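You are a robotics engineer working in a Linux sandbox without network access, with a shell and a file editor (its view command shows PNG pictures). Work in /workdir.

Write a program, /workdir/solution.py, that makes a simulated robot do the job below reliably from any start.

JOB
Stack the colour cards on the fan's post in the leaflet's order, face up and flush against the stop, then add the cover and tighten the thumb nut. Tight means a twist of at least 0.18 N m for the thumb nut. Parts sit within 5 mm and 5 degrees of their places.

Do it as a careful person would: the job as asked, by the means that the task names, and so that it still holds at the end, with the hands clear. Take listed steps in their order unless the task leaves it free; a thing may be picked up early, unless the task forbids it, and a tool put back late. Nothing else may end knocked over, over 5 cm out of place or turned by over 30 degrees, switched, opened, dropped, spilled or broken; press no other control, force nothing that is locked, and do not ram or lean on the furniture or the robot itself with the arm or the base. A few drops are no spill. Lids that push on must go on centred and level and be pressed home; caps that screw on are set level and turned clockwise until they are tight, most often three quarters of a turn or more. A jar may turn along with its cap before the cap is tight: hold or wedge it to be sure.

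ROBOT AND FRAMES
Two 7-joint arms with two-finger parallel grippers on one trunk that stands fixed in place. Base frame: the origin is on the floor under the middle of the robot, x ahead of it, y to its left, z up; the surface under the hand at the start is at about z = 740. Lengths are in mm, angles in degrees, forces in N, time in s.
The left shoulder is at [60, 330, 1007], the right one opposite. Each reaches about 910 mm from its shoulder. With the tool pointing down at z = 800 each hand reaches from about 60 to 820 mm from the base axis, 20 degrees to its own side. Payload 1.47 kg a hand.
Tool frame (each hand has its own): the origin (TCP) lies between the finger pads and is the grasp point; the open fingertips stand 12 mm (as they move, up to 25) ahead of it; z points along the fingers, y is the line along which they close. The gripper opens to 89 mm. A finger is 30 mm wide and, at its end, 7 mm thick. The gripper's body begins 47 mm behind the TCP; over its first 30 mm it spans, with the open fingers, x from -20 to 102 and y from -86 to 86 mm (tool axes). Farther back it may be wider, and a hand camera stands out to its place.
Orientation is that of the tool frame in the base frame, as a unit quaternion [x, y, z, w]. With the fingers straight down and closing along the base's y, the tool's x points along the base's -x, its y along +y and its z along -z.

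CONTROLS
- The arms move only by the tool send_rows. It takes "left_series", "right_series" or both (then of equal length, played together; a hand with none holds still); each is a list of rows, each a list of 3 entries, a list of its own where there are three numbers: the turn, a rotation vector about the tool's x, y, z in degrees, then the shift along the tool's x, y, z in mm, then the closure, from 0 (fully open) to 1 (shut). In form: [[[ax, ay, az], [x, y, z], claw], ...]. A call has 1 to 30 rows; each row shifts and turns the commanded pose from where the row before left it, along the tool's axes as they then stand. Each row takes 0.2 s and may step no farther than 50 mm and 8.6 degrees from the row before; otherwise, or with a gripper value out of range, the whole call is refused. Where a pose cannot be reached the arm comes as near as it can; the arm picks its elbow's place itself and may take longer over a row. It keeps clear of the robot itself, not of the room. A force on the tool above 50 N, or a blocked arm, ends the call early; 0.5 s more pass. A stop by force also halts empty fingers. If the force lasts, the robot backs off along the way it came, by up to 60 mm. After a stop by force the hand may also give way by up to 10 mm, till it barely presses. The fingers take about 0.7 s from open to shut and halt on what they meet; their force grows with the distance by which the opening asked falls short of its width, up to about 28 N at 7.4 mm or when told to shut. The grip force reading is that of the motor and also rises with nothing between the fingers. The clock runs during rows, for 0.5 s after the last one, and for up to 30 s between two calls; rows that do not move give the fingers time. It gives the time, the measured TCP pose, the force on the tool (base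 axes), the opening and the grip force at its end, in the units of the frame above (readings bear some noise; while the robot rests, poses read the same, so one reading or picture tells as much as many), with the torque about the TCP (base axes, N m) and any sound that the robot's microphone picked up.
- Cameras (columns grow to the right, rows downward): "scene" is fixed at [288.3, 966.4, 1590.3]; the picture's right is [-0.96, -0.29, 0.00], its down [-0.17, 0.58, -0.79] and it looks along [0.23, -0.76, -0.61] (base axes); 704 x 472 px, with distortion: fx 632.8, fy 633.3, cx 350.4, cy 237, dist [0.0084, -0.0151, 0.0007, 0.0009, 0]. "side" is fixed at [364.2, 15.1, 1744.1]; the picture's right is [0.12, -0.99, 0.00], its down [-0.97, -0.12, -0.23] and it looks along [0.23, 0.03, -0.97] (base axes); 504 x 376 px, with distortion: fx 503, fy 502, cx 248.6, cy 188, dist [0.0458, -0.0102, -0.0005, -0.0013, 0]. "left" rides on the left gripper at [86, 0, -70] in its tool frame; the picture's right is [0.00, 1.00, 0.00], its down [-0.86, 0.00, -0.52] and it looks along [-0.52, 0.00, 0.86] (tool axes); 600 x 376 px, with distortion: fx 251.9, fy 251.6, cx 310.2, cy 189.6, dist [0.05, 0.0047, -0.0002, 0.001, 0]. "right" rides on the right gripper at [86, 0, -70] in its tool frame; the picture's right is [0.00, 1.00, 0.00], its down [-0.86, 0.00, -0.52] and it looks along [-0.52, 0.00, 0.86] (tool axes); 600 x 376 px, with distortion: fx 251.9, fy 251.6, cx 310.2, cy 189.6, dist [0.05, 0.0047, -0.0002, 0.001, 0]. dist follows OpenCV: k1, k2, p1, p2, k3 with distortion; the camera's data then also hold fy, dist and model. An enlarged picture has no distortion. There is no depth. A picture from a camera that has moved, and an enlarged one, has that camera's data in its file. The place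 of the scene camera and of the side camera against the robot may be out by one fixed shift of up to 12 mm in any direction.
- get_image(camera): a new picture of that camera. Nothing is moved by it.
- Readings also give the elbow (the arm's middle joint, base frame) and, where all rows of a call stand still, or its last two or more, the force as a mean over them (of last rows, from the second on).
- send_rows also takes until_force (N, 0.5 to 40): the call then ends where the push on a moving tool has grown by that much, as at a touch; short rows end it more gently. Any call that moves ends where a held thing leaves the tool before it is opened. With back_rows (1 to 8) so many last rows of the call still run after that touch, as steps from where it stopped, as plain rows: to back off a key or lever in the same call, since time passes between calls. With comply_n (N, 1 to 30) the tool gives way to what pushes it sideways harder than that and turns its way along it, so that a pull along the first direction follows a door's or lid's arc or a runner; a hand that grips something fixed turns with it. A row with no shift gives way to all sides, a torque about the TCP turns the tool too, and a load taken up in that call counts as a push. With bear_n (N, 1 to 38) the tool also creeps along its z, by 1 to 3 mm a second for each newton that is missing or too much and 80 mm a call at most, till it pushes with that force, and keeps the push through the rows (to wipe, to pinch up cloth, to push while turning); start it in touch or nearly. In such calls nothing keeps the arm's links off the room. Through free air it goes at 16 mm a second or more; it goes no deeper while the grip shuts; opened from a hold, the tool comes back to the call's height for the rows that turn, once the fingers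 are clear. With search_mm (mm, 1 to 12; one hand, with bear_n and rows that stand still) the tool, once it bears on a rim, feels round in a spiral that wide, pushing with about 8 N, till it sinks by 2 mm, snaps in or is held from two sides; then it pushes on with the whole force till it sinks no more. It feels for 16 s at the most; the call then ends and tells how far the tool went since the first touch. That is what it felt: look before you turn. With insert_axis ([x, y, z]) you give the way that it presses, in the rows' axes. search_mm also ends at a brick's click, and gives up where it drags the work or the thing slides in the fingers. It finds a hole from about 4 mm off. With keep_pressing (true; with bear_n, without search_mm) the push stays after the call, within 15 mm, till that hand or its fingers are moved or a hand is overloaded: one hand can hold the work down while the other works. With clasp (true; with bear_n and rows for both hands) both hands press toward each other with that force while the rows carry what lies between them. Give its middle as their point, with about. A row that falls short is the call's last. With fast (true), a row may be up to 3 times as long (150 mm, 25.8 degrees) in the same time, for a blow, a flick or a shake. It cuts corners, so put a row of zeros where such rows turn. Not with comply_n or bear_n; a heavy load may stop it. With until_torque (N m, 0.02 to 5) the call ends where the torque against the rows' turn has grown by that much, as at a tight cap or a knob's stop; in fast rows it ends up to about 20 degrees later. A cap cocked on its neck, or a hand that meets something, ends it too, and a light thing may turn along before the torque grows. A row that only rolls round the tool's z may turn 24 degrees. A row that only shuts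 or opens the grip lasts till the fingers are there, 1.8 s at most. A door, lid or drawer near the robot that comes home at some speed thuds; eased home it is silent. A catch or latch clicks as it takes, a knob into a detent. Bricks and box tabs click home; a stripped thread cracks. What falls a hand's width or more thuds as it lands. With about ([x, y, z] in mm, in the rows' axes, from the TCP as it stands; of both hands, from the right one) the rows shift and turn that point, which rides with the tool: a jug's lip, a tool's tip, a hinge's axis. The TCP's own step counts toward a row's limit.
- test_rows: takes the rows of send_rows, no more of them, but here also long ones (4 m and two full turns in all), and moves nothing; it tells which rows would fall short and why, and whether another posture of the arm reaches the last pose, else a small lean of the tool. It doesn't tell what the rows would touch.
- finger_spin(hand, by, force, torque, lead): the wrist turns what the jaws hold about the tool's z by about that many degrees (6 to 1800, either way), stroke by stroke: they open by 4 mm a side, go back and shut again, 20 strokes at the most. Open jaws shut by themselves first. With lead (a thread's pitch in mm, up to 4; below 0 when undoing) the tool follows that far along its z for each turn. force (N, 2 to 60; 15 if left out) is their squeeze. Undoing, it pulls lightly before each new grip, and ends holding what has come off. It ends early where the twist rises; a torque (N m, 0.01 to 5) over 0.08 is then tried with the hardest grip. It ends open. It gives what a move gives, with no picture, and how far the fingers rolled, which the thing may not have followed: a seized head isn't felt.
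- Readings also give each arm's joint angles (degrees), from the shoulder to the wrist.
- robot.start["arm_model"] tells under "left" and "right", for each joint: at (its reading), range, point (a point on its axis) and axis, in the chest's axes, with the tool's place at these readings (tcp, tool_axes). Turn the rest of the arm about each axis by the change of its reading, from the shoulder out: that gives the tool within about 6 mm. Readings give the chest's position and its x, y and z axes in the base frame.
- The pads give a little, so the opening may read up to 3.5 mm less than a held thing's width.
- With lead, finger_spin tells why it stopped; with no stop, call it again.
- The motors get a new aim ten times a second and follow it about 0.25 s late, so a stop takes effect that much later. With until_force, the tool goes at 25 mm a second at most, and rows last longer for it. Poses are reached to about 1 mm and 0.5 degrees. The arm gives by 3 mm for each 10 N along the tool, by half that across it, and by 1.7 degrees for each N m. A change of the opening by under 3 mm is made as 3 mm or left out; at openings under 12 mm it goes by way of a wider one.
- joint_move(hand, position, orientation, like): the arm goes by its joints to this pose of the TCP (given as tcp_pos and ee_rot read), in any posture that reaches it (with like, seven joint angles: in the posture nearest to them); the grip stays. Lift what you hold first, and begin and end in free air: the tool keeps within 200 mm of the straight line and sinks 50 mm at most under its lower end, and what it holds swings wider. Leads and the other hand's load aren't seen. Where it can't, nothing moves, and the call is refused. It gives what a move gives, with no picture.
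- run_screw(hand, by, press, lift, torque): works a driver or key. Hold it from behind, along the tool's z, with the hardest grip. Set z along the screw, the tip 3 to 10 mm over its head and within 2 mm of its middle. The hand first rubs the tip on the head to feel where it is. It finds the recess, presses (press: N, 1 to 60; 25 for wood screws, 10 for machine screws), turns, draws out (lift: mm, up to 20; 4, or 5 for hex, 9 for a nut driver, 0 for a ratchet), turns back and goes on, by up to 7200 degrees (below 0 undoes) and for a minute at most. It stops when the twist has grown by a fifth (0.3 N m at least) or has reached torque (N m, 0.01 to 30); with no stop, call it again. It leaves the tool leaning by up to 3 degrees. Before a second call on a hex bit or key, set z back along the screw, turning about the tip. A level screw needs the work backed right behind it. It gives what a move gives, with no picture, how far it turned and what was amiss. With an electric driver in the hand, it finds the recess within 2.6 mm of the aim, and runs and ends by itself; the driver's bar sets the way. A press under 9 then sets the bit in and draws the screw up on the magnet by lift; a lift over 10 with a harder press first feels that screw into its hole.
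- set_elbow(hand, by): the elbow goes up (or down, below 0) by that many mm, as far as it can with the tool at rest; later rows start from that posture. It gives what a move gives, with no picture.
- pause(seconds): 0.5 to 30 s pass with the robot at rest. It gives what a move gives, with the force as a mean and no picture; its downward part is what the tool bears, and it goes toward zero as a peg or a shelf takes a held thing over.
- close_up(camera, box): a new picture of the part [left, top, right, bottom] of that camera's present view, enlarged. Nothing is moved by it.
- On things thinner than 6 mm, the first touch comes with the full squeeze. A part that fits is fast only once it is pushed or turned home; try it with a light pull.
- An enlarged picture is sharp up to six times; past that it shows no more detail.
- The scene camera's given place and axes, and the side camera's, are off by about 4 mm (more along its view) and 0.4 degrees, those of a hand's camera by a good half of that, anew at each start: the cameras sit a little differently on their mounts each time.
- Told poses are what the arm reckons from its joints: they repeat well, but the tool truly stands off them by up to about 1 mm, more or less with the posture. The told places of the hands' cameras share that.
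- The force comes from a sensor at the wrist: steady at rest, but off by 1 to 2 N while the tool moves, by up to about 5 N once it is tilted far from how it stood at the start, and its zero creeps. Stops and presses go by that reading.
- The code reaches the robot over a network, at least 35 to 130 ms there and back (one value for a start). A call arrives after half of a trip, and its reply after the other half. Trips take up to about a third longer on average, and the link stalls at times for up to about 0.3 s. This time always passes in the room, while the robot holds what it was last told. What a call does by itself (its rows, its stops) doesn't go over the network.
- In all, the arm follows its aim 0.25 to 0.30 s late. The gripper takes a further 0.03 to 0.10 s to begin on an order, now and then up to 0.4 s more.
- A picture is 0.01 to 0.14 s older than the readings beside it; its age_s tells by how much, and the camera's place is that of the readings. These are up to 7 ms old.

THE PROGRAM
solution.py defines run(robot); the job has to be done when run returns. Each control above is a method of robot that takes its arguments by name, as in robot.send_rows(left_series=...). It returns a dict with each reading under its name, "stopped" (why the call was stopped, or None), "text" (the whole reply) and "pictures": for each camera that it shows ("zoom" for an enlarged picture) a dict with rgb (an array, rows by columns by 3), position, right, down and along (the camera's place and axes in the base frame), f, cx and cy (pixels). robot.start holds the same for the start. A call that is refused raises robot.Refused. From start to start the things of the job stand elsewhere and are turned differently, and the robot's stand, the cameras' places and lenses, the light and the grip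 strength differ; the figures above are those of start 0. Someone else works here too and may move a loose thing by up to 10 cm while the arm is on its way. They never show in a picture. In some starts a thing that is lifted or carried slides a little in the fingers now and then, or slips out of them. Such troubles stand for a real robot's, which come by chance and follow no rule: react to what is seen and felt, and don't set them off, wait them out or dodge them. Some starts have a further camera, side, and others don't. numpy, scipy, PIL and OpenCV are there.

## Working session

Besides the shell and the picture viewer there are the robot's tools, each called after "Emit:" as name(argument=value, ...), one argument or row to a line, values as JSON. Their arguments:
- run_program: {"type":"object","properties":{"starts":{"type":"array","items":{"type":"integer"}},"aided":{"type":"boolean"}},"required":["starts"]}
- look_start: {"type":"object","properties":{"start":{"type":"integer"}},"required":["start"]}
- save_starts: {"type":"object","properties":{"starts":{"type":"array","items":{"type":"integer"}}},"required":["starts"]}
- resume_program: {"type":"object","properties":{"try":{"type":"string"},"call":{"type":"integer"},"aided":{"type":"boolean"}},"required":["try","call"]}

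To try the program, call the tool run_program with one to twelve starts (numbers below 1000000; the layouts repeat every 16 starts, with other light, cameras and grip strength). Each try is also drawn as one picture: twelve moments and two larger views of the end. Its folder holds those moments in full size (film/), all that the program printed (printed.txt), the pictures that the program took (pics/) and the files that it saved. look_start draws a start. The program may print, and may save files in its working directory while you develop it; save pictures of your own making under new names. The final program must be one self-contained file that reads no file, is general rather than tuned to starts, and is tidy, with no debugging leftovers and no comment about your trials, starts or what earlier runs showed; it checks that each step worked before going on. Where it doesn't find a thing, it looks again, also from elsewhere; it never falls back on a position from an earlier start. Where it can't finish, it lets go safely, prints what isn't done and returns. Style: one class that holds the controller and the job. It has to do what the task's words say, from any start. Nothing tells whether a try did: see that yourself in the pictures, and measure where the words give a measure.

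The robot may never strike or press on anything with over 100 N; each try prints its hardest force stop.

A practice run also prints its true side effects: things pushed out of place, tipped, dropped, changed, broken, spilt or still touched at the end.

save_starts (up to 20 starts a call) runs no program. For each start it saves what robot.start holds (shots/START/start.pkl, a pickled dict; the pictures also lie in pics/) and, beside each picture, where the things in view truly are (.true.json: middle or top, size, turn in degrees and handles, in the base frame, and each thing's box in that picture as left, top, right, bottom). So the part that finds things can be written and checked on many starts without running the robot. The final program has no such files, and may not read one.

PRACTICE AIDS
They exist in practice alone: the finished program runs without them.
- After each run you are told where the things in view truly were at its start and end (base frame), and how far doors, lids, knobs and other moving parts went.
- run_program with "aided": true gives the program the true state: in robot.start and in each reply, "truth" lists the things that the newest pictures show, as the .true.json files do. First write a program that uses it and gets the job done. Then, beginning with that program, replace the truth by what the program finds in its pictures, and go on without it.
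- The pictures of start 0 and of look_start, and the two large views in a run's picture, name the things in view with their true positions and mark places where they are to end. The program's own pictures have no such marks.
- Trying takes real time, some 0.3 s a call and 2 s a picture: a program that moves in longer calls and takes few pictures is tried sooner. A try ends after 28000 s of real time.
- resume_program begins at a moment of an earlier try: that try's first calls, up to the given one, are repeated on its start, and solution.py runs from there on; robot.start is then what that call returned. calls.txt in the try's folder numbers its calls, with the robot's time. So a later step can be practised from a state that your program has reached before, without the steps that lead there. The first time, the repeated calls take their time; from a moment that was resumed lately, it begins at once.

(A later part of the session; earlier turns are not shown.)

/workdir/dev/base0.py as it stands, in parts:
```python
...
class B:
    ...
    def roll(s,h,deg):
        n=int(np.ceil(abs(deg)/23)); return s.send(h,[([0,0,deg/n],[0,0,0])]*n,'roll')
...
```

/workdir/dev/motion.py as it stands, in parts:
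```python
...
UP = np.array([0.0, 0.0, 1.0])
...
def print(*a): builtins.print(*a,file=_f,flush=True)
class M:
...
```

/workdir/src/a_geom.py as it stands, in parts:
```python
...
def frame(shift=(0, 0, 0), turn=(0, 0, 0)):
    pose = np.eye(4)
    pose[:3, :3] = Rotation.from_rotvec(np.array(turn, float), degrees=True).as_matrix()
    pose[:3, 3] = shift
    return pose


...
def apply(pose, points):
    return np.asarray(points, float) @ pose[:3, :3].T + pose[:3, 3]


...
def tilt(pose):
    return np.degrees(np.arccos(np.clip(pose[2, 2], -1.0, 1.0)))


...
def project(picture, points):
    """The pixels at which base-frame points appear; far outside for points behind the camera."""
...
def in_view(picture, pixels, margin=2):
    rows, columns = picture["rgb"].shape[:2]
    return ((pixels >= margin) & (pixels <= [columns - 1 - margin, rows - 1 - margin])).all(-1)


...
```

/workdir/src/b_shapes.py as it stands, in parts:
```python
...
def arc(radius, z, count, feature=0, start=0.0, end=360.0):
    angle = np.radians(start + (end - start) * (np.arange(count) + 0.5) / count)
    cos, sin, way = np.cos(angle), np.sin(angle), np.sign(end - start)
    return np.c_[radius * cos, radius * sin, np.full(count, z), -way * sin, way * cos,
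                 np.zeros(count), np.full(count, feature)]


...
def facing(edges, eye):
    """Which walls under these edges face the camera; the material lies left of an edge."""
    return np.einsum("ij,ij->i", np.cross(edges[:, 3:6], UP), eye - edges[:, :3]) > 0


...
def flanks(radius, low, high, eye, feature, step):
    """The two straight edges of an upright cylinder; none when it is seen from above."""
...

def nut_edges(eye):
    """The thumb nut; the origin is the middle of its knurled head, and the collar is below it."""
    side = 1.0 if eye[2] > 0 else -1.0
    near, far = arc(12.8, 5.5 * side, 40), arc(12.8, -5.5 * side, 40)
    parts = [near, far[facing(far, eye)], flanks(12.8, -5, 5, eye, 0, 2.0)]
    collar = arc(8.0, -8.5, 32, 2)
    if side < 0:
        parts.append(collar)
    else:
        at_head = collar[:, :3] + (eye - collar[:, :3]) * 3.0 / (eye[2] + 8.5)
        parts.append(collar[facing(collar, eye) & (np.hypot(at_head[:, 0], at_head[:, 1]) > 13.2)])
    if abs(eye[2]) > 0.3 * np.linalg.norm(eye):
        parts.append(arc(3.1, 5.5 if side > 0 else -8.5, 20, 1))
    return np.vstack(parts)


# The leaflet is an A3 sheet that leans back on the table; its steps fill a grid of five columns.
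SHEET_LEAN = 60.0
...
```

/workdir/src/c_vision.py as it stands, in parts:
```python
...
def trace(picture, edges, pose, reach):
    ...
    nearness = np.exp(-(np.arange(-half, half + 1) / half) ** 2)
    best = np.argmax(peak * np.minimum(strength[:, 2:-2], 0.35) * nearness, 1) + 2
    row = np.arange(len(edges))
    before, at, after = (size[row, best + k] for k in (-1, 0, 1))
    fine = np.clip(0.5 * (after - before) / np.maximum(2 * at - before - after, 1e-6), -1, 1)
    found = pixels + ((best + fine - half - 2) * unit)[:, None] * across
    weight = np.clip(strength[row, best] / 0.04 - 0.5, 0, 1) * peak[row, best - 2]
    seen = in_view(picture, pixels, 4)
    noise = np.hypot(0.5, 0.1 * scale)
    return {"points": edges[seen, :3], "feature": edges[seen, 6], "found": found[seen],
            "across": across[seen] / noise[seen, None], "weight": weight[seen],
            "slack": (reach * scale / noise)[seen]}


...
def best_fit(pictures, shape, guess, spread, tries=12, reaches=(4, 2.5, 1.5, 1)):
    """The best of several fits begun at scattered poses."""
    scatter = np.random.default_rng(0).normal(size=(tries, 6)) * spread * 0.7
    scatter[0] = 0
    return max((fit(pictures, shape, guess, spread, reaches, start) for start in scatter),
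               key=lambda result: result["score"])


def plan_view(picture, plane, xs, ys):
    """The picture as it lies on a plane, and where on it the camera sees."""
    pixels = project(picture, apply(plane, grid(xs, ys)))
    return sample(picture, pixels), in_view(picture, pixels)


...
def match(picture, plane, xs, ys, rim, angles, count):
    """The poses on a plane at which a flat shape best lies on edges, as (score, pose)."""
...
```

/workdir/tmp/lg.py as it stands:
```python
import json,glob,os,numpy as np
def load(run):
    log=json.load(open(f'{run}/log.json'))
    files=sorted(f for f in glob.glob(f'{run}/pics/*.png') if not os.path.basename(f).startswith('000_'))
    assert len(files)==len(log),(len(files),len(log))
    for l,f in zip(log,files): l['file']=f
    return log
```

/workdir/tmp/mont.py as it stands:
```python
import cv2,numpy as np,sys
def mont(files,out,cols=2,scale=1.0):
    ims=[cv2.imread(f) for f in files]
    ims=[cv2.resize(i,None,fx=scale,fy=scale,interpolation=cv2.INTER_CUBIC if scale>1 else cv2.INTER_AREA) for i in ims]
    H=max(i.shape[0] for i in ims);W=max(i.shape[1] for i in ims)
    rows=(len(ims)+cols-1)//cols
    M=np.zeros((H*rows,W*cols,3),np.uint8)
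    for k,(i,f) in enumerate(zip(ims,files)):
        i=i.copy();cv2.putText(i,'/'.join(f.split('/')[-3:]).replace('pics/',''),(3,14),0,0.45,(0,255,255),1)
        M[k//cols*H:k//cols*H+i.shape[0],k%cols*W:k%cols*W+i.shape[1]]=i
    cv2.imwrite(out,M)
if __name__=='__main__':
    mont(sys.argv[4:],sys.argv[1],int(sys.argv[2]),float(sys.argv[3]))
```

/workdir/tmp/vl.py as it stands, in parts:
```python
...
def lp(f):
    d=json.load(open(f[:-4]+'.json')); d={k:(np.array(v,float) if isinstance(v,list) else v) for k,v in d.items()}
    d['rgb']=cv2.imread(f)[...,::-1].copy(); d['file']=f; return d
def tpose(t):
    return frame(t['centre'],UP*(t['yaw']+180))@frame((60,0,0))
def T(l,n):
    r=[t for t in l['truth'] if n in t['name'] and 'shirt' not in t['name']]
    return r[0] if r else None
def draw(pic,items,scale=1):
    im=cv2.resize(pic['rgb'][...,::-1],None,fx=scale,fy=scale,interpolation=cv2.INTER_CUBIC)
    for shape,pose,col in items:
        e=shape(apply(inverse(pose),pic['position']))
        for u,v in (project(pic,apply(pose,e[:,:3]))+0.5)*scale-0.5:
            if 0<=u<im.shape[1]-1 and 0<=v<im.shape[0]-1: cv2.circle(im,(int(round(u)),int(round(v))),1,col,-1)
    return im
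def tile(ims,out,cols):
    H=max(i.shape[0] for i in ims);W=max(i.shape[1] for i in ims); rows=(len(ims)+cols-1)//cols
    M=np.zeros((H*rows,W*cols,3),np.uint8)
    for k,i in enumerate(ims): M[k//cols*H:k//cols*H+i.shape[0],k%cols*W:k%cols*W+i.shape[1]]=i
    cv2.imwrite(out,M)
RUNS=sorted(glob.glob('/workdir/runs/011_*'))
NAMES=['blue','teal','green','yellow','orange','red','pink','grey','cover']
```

View /workdir/tmp/a.png

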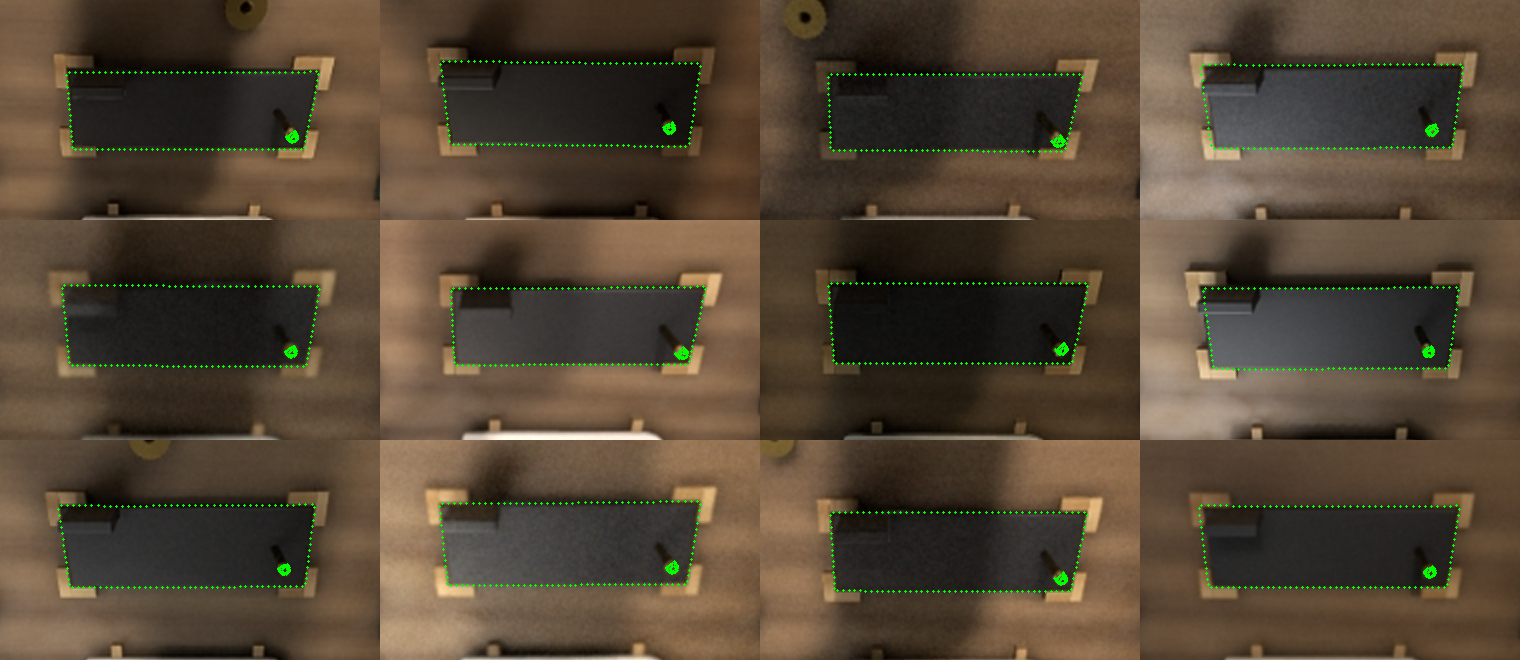

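```bash
cd /workdir && cat >> src/d_colour.py <<'E'

def brass_spots(picture, plane, xs, ys, count):
    """Places on a plane where something the size of the nut is yellower than all around it."""
    colours, seen = plan_view(picture, plane, xs, ys)
    yellow = np.log((colours[..., 1] + 12) / (colours[..., 2] + 12))
    step = xs[1] - xs[0]
    middle = cv2.GaussianBlur(yellow, (0, 0), 4.5 / step)
    around = [np.roll(middle, np.round(27 / step * point[:2]).astype(int), (0, 1))
              for point in arc(1, 0, 12)]
    score = (middle - np.sort(around, 0)[-3]) * seen
    found = []
    for _ in range(count):
        row, column = np.unravel_index(score.argmax(), score.shape)
        found.append((score[row, column], apply(plane, (xs[column], ys[row], 0))))
        cv2.circle(score, (int(column), int(row)), int(24 / step), -1.0, -1)
    return found


def fit_nut(pictures, place, doubt):
    """The nut near a place, whichever way it lies."""
    turns = [(0, 0), (180, 0)] + list(itertools.product((30, 60, 90, 120, 150), range(0, 360, 45)))
    rough = [best_fit(pictures, nut_edges, frame(place, UP * yaw) @ frame(turn=(lean, 0, 0)),
                      (doubt, doubt, doubt, 15, 15, 0.1), 8 if lean % 180 == 0 else 2, (4, 2.5, 1.5))
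             for lean, yaw in turns]
    rough.sort(key=lambda result: -result["score"])
    over = frame((0, 0, 0), (180, 0, 0))
    return max((best_fit(pictures, nut_edges, result["pose"] @ flip, (1.5, 1.5, 1.5, 5, 5, 0.1), 5,
                         (1.5, 1, 0.6, 0.4)) for result in rough[:4] for flip in (np.eye(4), over)),
               key=lambda result: result["score"])

E
cat > tmp/t7.py <<'E'
from vl import *
ims=[]
for run in RUNS+['/workdir/runs/009_start3','/workdir/runs/009_start14']:
    L=load(run); o=[]
    for l in L[:10]:
        if l['tag'] not in('over','cal') or T(l,'nut') is None: continue
        p=lp(l['file']); n=np.array(T(l,'nut')['centre'])
        c=brass_spots(p,frame((0,0,761)),np.arange(280,900,2.),np.arange(-480,520,2.),6)
        k=[i for i,(s,q) in enumerate(c) if np.linalg.norm((q-n)[:2])<16]
        o.append('%d:%.2f/%.2f'%(k[0],c[k[0]][0],c[1 if k[0]==0 else 0][0]) if k else 'X')
    z=[l for l in L if l['tag'] in('nutnear','nut') and l['zoom']]
    ps=[lp(l['file']) for l in z]; t=T(z[0],'nut'); t0=time.time()
    r=fit_nut(ps,np.array(t['centre'])+[2,-2,2],4); P=r['pose']
    print(run[-2:],' '.join(o),'| %.1fs'%(time.time()-t0),P[:3,3]-t['centre'],'%.0f'%tilt(P),t['tilt'],r['support'][:3],'%.2f'%r['score'])
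    for p in ps: ims.append(draw(p,[(nut_edges,P,(0,255,0))],0.8)[:,90:390])
tile(ims[:3]+ims[6:9]+ims[-4:],'tmp/a.png',5)
E
python tmp/t7.py
```

```text
16 3:0.30/0.34 X X 1:0.23/0.48 0:0.43/0.36 X 0:0.48/0.42 0:0.47/0.37 | 0.6s [0.73 1.29 4.1 ] 1 0 [0.79 0.52 0.  ] 0.73
17 5:0.31/0.35 0:0.36/0.32 X 0:0.36/0.16 X X X X | 0.6s [-4.32 -0.6   3.2 ] 0 0 [0.72 0.6  0.  ] 0.69
20 1:0.33/0.34 0:0.39/0.19 X 0:0.41/0.17 X X X X | 0.6s [-0.75  2.1  -1.51] 1 0 [0.76 0.64 0.  ] 0.74
22 5:0.26/0.36 X X 0:0.33/0.15 X X X 0:0.43/0.34 | 0.6s [ 2.02 -0.13 -2.12] 0 0 [0.75 0.2  0.  ] 0.62
23 3:0.24/0.33 X X 0:0.34/0.15 X X 0:0.42/0.41 X | 0.6s [ 0.56  0.17 -2.52] 0 0 [0.74 0.54 0.  ] 0.69
24 3:0.26/0.34 0:0.33/0.21 X 0:0.43/0.14 X X X 0:0.45/0.34 | 0.6s [0.52 1.26 1.02] 1 0 [0.76 0.4  0.  ] 0.68
25 4:0.23/0.37 X X 0:0.36/0.13 X X 1:0.41/0.45 0:0.42/0.37 | 0.6s [-1.4   2.38  4.77] 4 0 [0.7 0.6 0. ] 0.68
26 5:0.30/0.36 0:0.38/0.32 X 0:0.36/0.15 X X 0:0.45/0.37 0:0.48/0.37 | 0.6s [-1.48 -0.59  3.52] 1 0 [0.75 0.37 0.  ] 0.66
27 5:0.31/0.34 0:0.44/0.35 X 0:0.45/0.20 3:0.30/0.37 X 0:0.45/0.39 0:0.46/0.36 | 0.6s [ 0.54 -0.33 -2.36] 1 0 [0.82 0.52 0.  ] 0.75
28 1:0.35/0.36 X X 0:0.31/0.16 X X 0:0.42/0.40 0:0.43/0.40 | 0.6s [ 1.43 -0.33  0.43] 0 0 [0.76 0.4  0.  ] 0.68
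29 1:0.33/0.35 0:0.37/0.33 0:0.25/0.25 0:0.38/0.18 X X X 0:0.54/0.37 | 0.6s [ 1.47 -0.15  0.92] 1 0 [0.75 0.65 0.  ] 0.73
31 2:0.31/0.34 0:0.38/0.29 X 0:0.40/0.13 X X 1:0.41/0.42 0:0.51/0.35 | 0.6s [ 3.4  -0.22  2.47] 0 0 [0.85 0.4  0.  ] 0.75
t3 X X X X X | 1.1s [-4.56 -1.26  2.27] 57 33 [0.32 0.5  0.2 ] 0.33
14 X X X 0:0.43/0.13 X | 1.1s [ 2.29 -0.25  2.97] 62 90 [0.41 0.24 0.16] 0.36
```

View /workdir/tmp/a.png

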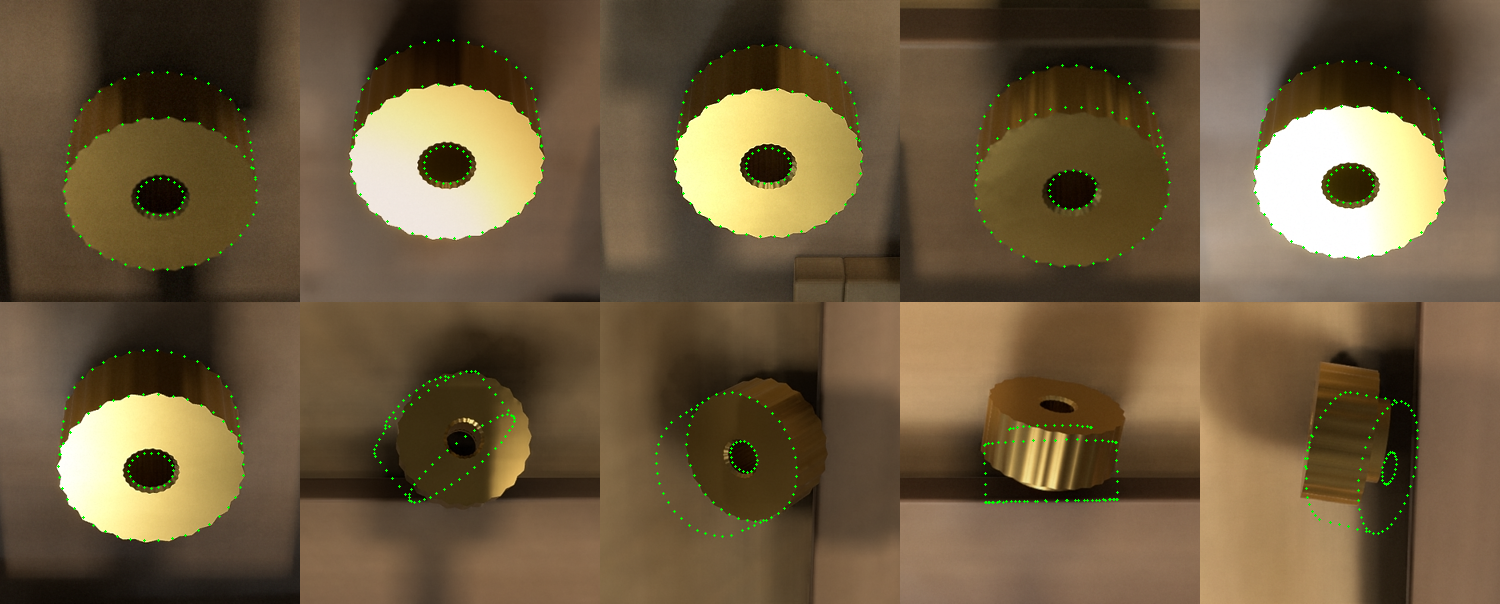

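```bash
cd /workdir && sed -i 's/noise = np.hypot(0.5, 0.1 \* scale)/noise = np.hypot(0.5, 0.2 * scale)/' src/c_vision.py && sed -i 's/parts.append(arc(3.1, /parts.append(arc(3.6, /' src/b_shapes.py && cat >> tmp/vl.py <<'E'
def tcp_of(l):
    P=np.eye(4); P[:3,:3]=Rotation.from_quat(l['q']).as_matrix(); P[:3,3]=l['tcp']; return P
def true_mounts(L):
    res={'left':[],'right':[]}
    for l in L:
        if l['tag']=='hover':
            P=np.array(l['tcp']); name=min(NAMES,key=lambda n: 1e9 if T(l,n) is None else np.linalg.norm(np.array(T(l,n)['centre'])[:2]-P[:2]))
            G=tpose(T(l,name)); r=best_fit([lp(l['file'])],card_edges,G,(4,4,5,.3,.3,1))
            if r['score']>0.7: res[l['cam']].append(tcp_of(l)[:3,:3].T@(r['pose'][:3,3]-G[:3,3]))
    return {h:np.median(v,0) for h,v in res.items()}
def lpc(l,M):
    p=lp(l['file']); p['position']=p['position']-tcp_of(l)[:3,:3]@M[l['cam']]; return p
E
cat > tmp/t7.py <<'E'
from vl import *
ims=[]
CIRC=np.vstack([arc(12.8,0,36),arc(3.6,0,8)])
for run in RUNS[:5]+['/workdir/runs/009_start3','/workdir/runs/009_start14']:
    L=load(run); o=[]; M=true_mounts(L)
    for l in L:
        if l['tag'] not in('over','cal','nuthover','nut') or l['zoom'] or T(l,'nut') is None: continue
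        p=lpc(l,M); n=np.array(T(l,'nut')['centre']); px=project(p,n)
        if not in_view(p,px,20) or px[1]>235: continue
        A=(p,frame((0,0,761)),np.arange(280,900,2.),np.arange(-480,520,2.))
        c=brass_spots(*A,8)
        k=[i for i,(s,q) in enumerate(c) if np.linalg.norm((q-n)[:2])<16]
        c2=match(p,frame((0,0,764)),*A[2:],CIRC,[0],8)
        k2=[i for i,(s,q) in enumerate(c2) if np.linalg.norm((q[:3,3]-n)[:2])<16]
        o.append('%s,%s'%(k[0] if k else 'X',k2[0] if k2 else 'X'))
    z=[l for l in L if l['tag'] in('nutnear','nut') and l['zoom']]
    ps=[lpc(l,M) for l in z]; t=T(z[0],'nut'); t0=time.time()
    for sub in ([ps]+([[p] for p in ps] if len(ps)>1 else [])):
        r=fit_nut(sub,np.array(t['centre'])+[2,-2,2],4); P=r['pose']
        print(run[-2:],' '.join(o),'| %.1fs'%(time.time()-t0),P[:3,3]-t['centre'],'%.0f'%tilt(P),t['tilt'],r['support'][:3],'%.2f'%r['score'],P[:3,2])
        if len(ps)>1:
            for p in sub: ims.append(draw(p,[(nut_edges,P,(0,255,0))],1.0)[:,120:480])
tile(ims,'tmp/a.png',4)
E
python tmp/t7.py
```

```text
16 3,0 0,0 0,0 0,0 4,0 | 0.6s [ 2.08 -0.33  0.9 ] 0 0 [1. 1. 0.] 1.00 [-0.01 -0.    1.  ]
17 5,0 0,0 0,0 3,0 | 0.6s [-0.75 -0.56  1.52] 1 0 [1.   0.95 0.  ] 0.99 [-0.    0.01  1.  ]
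20 1,0 0,0 0,0 3,0 | 0.6s [1.   1.32 1.08] 1 0 [1.   0.95 0.  ] 0.99 [ 0.   -0.01  1.  ]
22 3,0 | 0.6s [-0.92 -0.28  1.38] 0 0 [0.99 1.   0.  ] 0.99 [-0.01  0.    1.  ]
23 3,0 0,0 1,0 2,0 | 0.6s [0.85 0.66 1.43] 0 0 [1.   0.95 0.  ] 0.99 [-0.   -0.01  1.  ]
t3 4,0 0,0 | 1.0s [-1.06 -0.03  2.69] 33 33 [0.84 0.9  0.  ] 0.85 [-0.55  0.05  0.83]
t3 4,0 0,0 | 1.6s [-1.28  0.31  0.51] 20 33 [0.92 0.9  0.  ] 0.91 [-0.34  0.02  0.94]
t3 4,0 0,0 | 2.2s [-1.03 -0.68  1.37] 34 33 [0.95 0.85 0.  ] 0.93 [-0.55  0.07  0.83]
14 0,0 0,5 | 1.1s [3.25 0.04 2.2 ] 64 90 [0.47 0.36 0.44] 0.46 [ 0.89 -0.14  0.43]
14 0,0 0,5 | 1.7s [-0.38  0.71  0.02] 140 90 [0.66 0.16 0.56] 0.55 [-0.62  0.16 -0.76]
14 0,0 0,5 | 2.3s [ 1.72 -0.    0.35] 85 90 [0.41 0.   0.94] 0.51 [ 0.99 -0.14  0.08]
```

View /workdir/tmp/a.png

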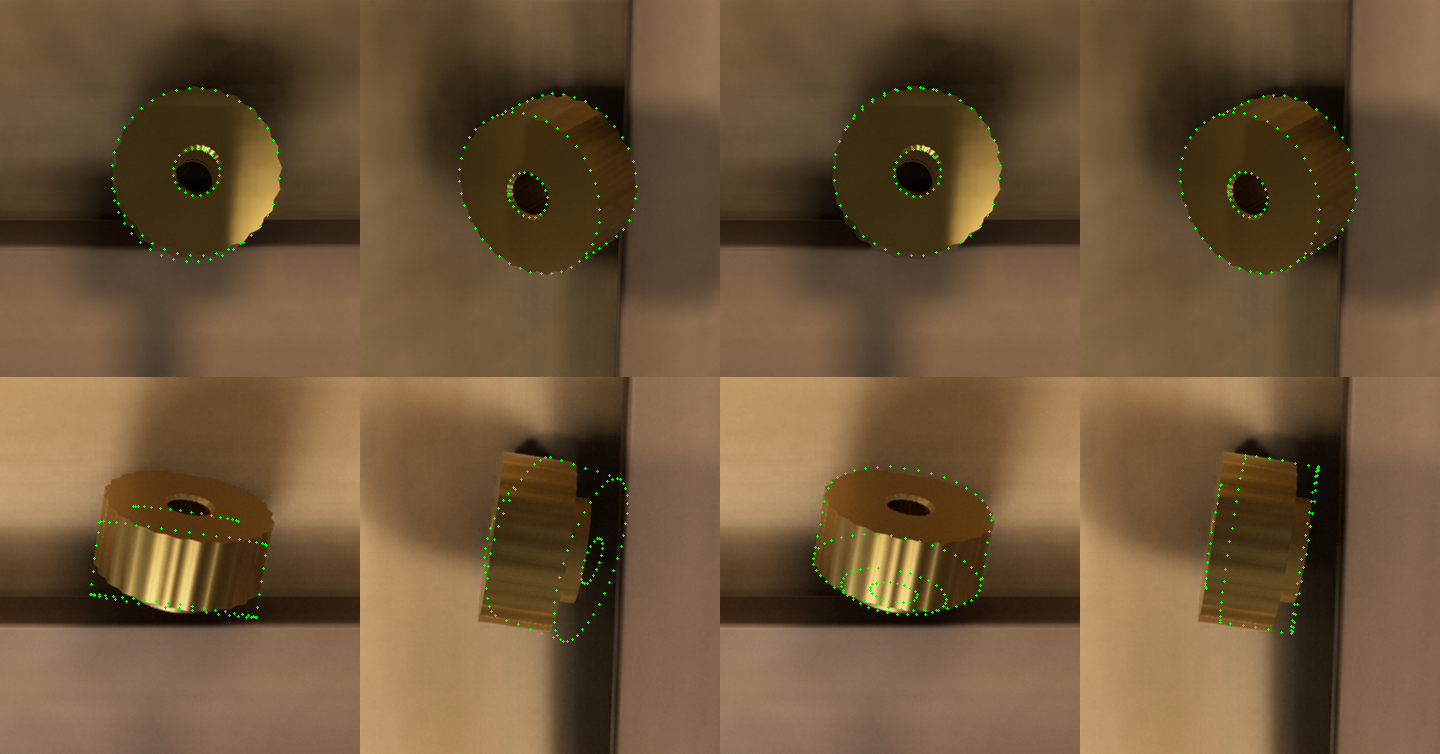

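```bash
cd /workdir && python - <<'E'
s=open('src/b_shapes.py').read()
a=s.index('def nut_edges'); b=s.index('# The leaflet is')
s=s[:a]+'''NUT_RIMS = arc(12.8, 5.5, 40), arc(12.8, -5.5, 40), arc(8.0, -8.5, 32, 2)
NUT_HOLES = arc(3.6, 5.5, 20, 1), arc(3.6, -8.5, 20, 1)
NUT_PLAN = np.vstack([arc(12.8, 0, 36), arc(3.6, 0, 8)])


def nut_edges(eye):
    """The thumb nut; the origin is the middle of its knurled head, and the collar is below it."""
    top, bottom, collar = NUT_RIMS
    collar = np.vstack([collar[facing(collar, eye) | (eye[2] < -8.5)], flanks(8, -8.5, -5.5, eye, 2, 1.0)])
    if eye[2] > -5.5:
        past = collar[:, :3] + (eye - collar[:, :3]) * (-5.5 - collar[:, 2:3]) / (eye[2] - collar[:, 2:3])
        collar = collar[np.hypot(past[:, 0], past[:, 1]) > 13.2]
    parts = [top[facing(top, eye) | (eye[2] > 5.5)], bottom[facing(bottom, eye) | (eye[2] < -5.5)],
             flanks(12.8, -5, 5, eye, 0, 2.0), collar]
    if abs(eye[2]) > 0.3 * np.linalg.norm(eye):
        parts.append(NUT_HOLES[int(eye[2] < 0)])
    return np.vstack(parts)


'''+s[b:]
open('src/b_shapes.py','w').write(s)
s=open('src/d_colour.py').read()
a=s.index('def fit_nut')
s=s[:a]+'''def fit_nut(pictures, place, doubt):
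    """The nut near a place, whichever way it lies."""
    turns = [(0, 0), (180, 0)] + list(itertools.product((30, 60, 90, 120, 150), range(0, 360, 40)))
    guesses = []
    for picture in pictures:
        rough = [best_fit([picture], nut_edges, frame(place, UP * yaw) @ frame(turn=(lean, 0, 0)),
                          (doubt, doubt, doubt, 12, 12, 0.1), 3 if lean % 180 else 10, (5, 3, 2, 1.2))
                 for lean, yaw in turns]
        rough.sort(key=lambda result: -result["score"])
        guesses += [result["pose"] @ frame(turn=(flip, 0, 0)) for result in rough[:4] for flip in (0, 180)]
    return max((best_fit(pictures, nut_edges, guess, (3, 3, 3, 8, 8, 0.1), 4, (3, 2, 1, 0.6))
                for guess in guesses), key=lambda result: result["score"])

'''
open('src/d_colour.py','w').write(s)
E
cat > tmp/t7.py <<'E'
from vl import *
ims=[]; rng=np.random.default_rng(1)
for run in RUNS[:1]+['/workdir/runs/009_start3','/workdir/runs/009_start14']:
    L=load(run); o=[]; M=true_mounts(L)
    z=[l for l in L if l['tag'] in('nutnear','nut') and l['zoom']]
    ps=[lpc(l,M) for l in z]; t=T(z[0],'nut')
    for k in range(6):
        t0=time.time(); d=rng.normal(0,3,3)
        r=fit_nut(ps,np.array(t['centre'])+d,4); P=r['pose']
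        print(run[-2:],d,'| %.1fs'%(time.time()-t0),P[:3,3]-t['centre'],'%.0f'%tilt(P),t['tilt'],r['support'][:3],'%.2f'%r['score'],P[:3,2])
    for p in ps: ims.append(draw(p,[(nut_edges,P,(0,255,0))],1.0)[:,120:480])
tile(ims[-4:],'tmp/a.png',4)
E
python tmp/t7.py
```

```text
16 [1.04 2.46 0.99] | 1.1s [ 2.05 -0.3   0.94] 0 0 [0.99 0.9  0.  ] 0.97 [-0.01  0.    1.  ]
16 [-3.91  2.72  1.34] | 1.1s [ 1.95 -0.33  1.04] 0 0 [0.99 0.9  0.  ] 0.97 [-0.01 -0.    1.  ]
16 [-1.61  1.74  1.09] | 1.1s [ 2.02 -0.33  0.95] 0 0 [0.99 0.9  0.  ] 0.97 [-0.01 -0.    1.  ]
16 [0.88 0.09 1.64] | 1.1s [ 2.08 -0.32  0.88] 0 0 [0.97 0.9  0.  ] 0.95 [-0.01  0.    1.  ]
16 [-2.21 -0.49 -1.45] | 1.1s [ 1.9  -0.3   1.08] 0 0 [0.99 0.85 0.  ] 0.95 [-0. -0.  1.]
16 [ 1.8   0.12 -0.88] | 1.0s [ 2.09 -0.32  0.87] 0 0 [0.99 0.9  0.  ] 0.97 [-0.01  0.    1.  ]
t3 [-2.35 -0.77  0.02] | 2.3s [-1.09 -0.14  2.37] 33 33 [0.82 0.82 0.  ] 0.82 [-0.54  0.05  0.84]
t3 [-0.83  3.88  3.02] | 2.3s [-1.06 -0.07  2.5 ] 33 33 [0.83 0.8  0.  ] 0.82 [-0.54  0.05  0.84]
t3 [-8.13 -5.67 -0.52] | 2.4s [-1.09 -0.15  2.35] 33 33 [0.82 0.82 0.  ] 0.82 [-0.54  0.05  0.84]
t3 [-1.27  0.64  0.65] | 2.4s [-1.09 -0.14  2.39] 33 33 [0.82 0.82 0.  ] 0.82 [-0.54  0.05  0.84]
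t3 [ 6.35 -3.34 -1.13] | 2.4s [-1.12  0.02  2.51] 32 33 [0.82 0.8  0.  ] 0.80 [-0.53  0.02  0.85]
t3 [6.13 1.94 1.99] | 2.4s [-1.13 -0.08  2.52] 32 33 [0.8  0.78 0.  ] 0.78 [-0.53  0.05  0.85]
14 [-1.54 -4.94  0.5 ] | 2.6s [-1.72  0.88  1.51] 90 90 [0.89 0.95 1.  ] 0.91 [-0.99  0.17 -0.01]
14 [ 0.33 -3.68 -2.05] | 2.6s [-1.72  0.88  1.52] 90 90 [0.88 0.95 1.  ] 0.91 [-0.99  0.17 -0.01]
14 [-0.22 -2.83 -0.29] | 2.6s [-1.72  0.88  1.52] 90 90 [0.88 0.95 1.  ] 0.91 [-0.99  0.17 -0.01]
14 [ 0.29  0.11 -1.52] | 2.6s [-1.72  0.88  1.52] 90 90 [0.88 0.95 1.  ] 0.91 [-0.99  0.17 -0.01]
14 [1.78 2.67 0.96] | 2.6s [-1.72  0.88  1.53] 90 90 [0.88 0.95 1.  ] 0.91 [-0.99  0.17 -0.01]
14 [-2.45  2.19 -1.5 ] | 2.6s [-1.72  0.88  1.52] 90 90 [0.88 0.95 1.  ] 0.91 [-0.99  0.17 -0.01]
```

View /workdir/tmp/a.png

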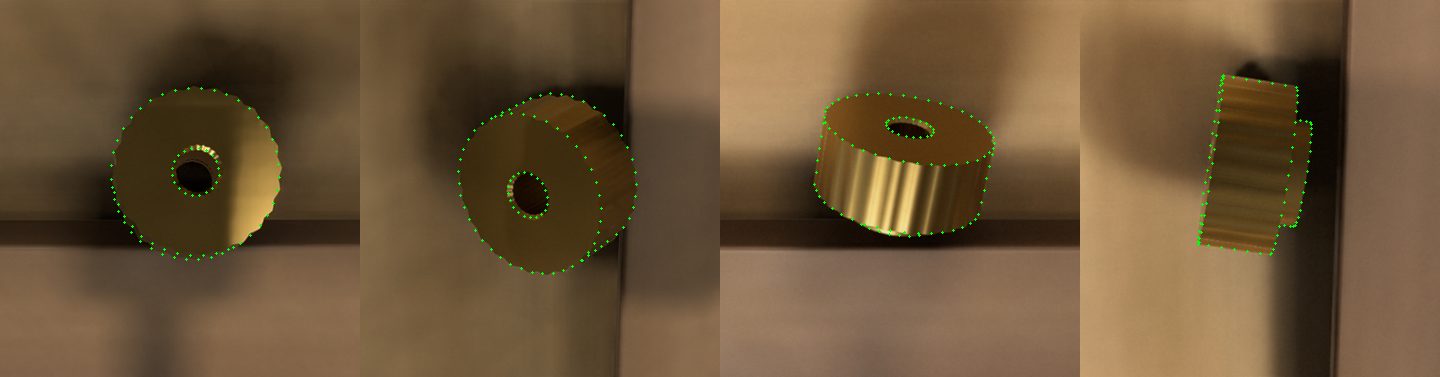

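```bash
cd /workdir && cut -c1-420 runs/008_start0/printed.txt | head -40; tail -22 runs/008_start0/solution.py
```

```text
 381.7 spin       r [579.8  79.6 827. ] err [ 0.7 -0.3 -2.5] [ -0.2  -0.3 -40.3] F [-1.1, -0.6, 0.3] M [0.1, -0.16, 0.02] op 38.4 0.2  ['fingers rolled: 940.0', 'strokes: 6']
None
{'stopped': None, 'time': 381.7, 'right_tcp_pos': [579.8, 79.6, 827.0], 'right_ee_rot': [-0.411, 0.912, -0.007, 0.003], 'right_contact_force': [-1.1, -0.6, 0.3], 'right_mean force': [-1.02, -0.57, 0.3], 'right_moment': [0.1, -0.16, 0.02], 'right_opening': 38.4, 'right_grip_force': 0.2, 'right_joint angles': [52.1, 48.3, -20.8, 72.2, 16.4, 62.4, 161.6], 'right_elbow': [229.0, -143.0, 1165.0], 'chest position': [-0.0, 
      truth thumb nut [580.0, 80.0, 804.0] 27.0 0 [797.0, 811.0]
      truth fan back [580.0, 20.0, 779.0] -90.0 0 [752.0, 807.0]
      truth fan cover [580.0, 20.0, 795.0] -90.0 0 [793.0, 797.0]
 401.9 spin       r [579.8  79.4 826.7] err [ 0.  -0.2 -0.3] [ -1.3   1.4 162.1] F [-1.1, -0.6, 0.2] M [0.1, -0.16, 0.01] op 37.2 0.0 the twist at the wrist rose to the torque asked for ['fingers rolled: 2.0', 'strokes: 2']
the twist at the wrist rose to the torque asked for
      truth thumb nut [580.0, 80.0, 804.0] 8.0 0 [797.0, 811.0]
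      truth fan back [580.0, 20.0, 779.0] -90.0 0 [752.0, 807.0]
      truth fan cover [580.0, 20.0, 795.0] -90.0 0 [793.0, 797.0]
 403.1 grip 10    r [579.8  79.5 826.8] err [0.  0.1 0.1] [ 0. -0.  0.] F [-1.0, -0.5, 0.3] M [0.11, -0.13, 0.01] op 24.0 28.1  
 404.2 rows       r [579.7  79.5 826.8] err [-0.1  0.   0. ] [-0.1  0.2 27.6] F [-1.4, -0.4, 0.2] M [0.08, -0.16, -0.12] op 24.0 27.5 stopped in row 3 (right hand): the torque grew by the amount asked; the commanded pose is now the measured one 
stopped in row 3 (right hand): the torque grew by the amount asked; the commanded pose is now the measured one
 405.5 rows       r [579.7  79.5 826.8] err [0. 0. 0.] [-0.   0.   0.1] F [-1.7, -0.5, 0.3] M [0.1, -0.12, -0.06] op 24.0 27.6  
      truth thumb nut [580.0, 80.0, 804.0] 6.0 0 [797.0, 811.0]
      truth fan back [580.0, 20.0, 779.0] -90.0 0 [752.0, 807.0]
      truth fan cover [580.0, 20.0, 795.0] -90.0 0 [793.0, 797.0]
 406.7 grip 50    r [579.7  79.5 826.8] err [0. 0. 0.] [-0. -0.  0.] F [-1.1, -0.8, 0.2] M [0.12, -0.17, 0.01] op 50.3 0.0  
 407.7 go         r [579.3  79.7 886.7] err [-0.4  0.2 -0.1] [-0. -0.  0.] F [-1.2, -0.9, -0.2] M [0.13, -0.18, 0.02] op 50.3 0.1  
      truth thumb nut [580.0, 80.0, 804.0] 6.0 0 [797.0, 811.0]
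      truth fan back [580.0, 20.0, 779.0] -90.0 0 [752.0, 807.0]
      truth fan cover [580.0, 20.0, 795.0] -90.0 0 [793.0, 797.0]
        r=s.r.get_image(camera=h) if box is None else s.r.close_up(camera=h,box=box)
        for t in r.get('truth',[]): s.truth[t['name']]=t
        return r
    def tr(s,*names):
        for n in names:
            for k,t in s.truth.items():
                if n in k: print('      truth',k,t.get('centre'),t.get('yaw'),t.get('tilt'),t.get('foot_top_z'))
    def at(s,n):
        return np.array([t['centre'] for k,t in s.truth.items() if n in k and 'shirt' not in k][0])
def run(robot):
    b=B(robot); h='right'
    r=robot.finger_spin(hand=h,by=1080,force=15,torque=0.25,lead=1.0); b.show('spin',h,r); print(r['stopped']); print({k:v for k,v in r.items() if not k.startswith(('left','text','truth'))})
    b.pic(h); b.tr('nut','back','cover')
    r=robot.finger_spin(hand=h,by=360,force=15,torque=0.25,lead=1.0); b.show('spin',h,r); print(r['stopped'])
    b.pic(h); b.tr('nut','back','cover')
    b.grip(h,10)
    r=b.send(h,[([0,0,2],[0,0,0])]*15,until_torque=0.25); print(r['stopped'])
    b.send(h,[([0,0,0],[0,0,0])]*3)
    b.pic(h); b.tr('nut','back','cover')
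    b.grip(h,50)
    b.go(h,b.cmd[h][0]+[0,0,60])
    b.pic(h); b.tr('nut','back','cover')
```

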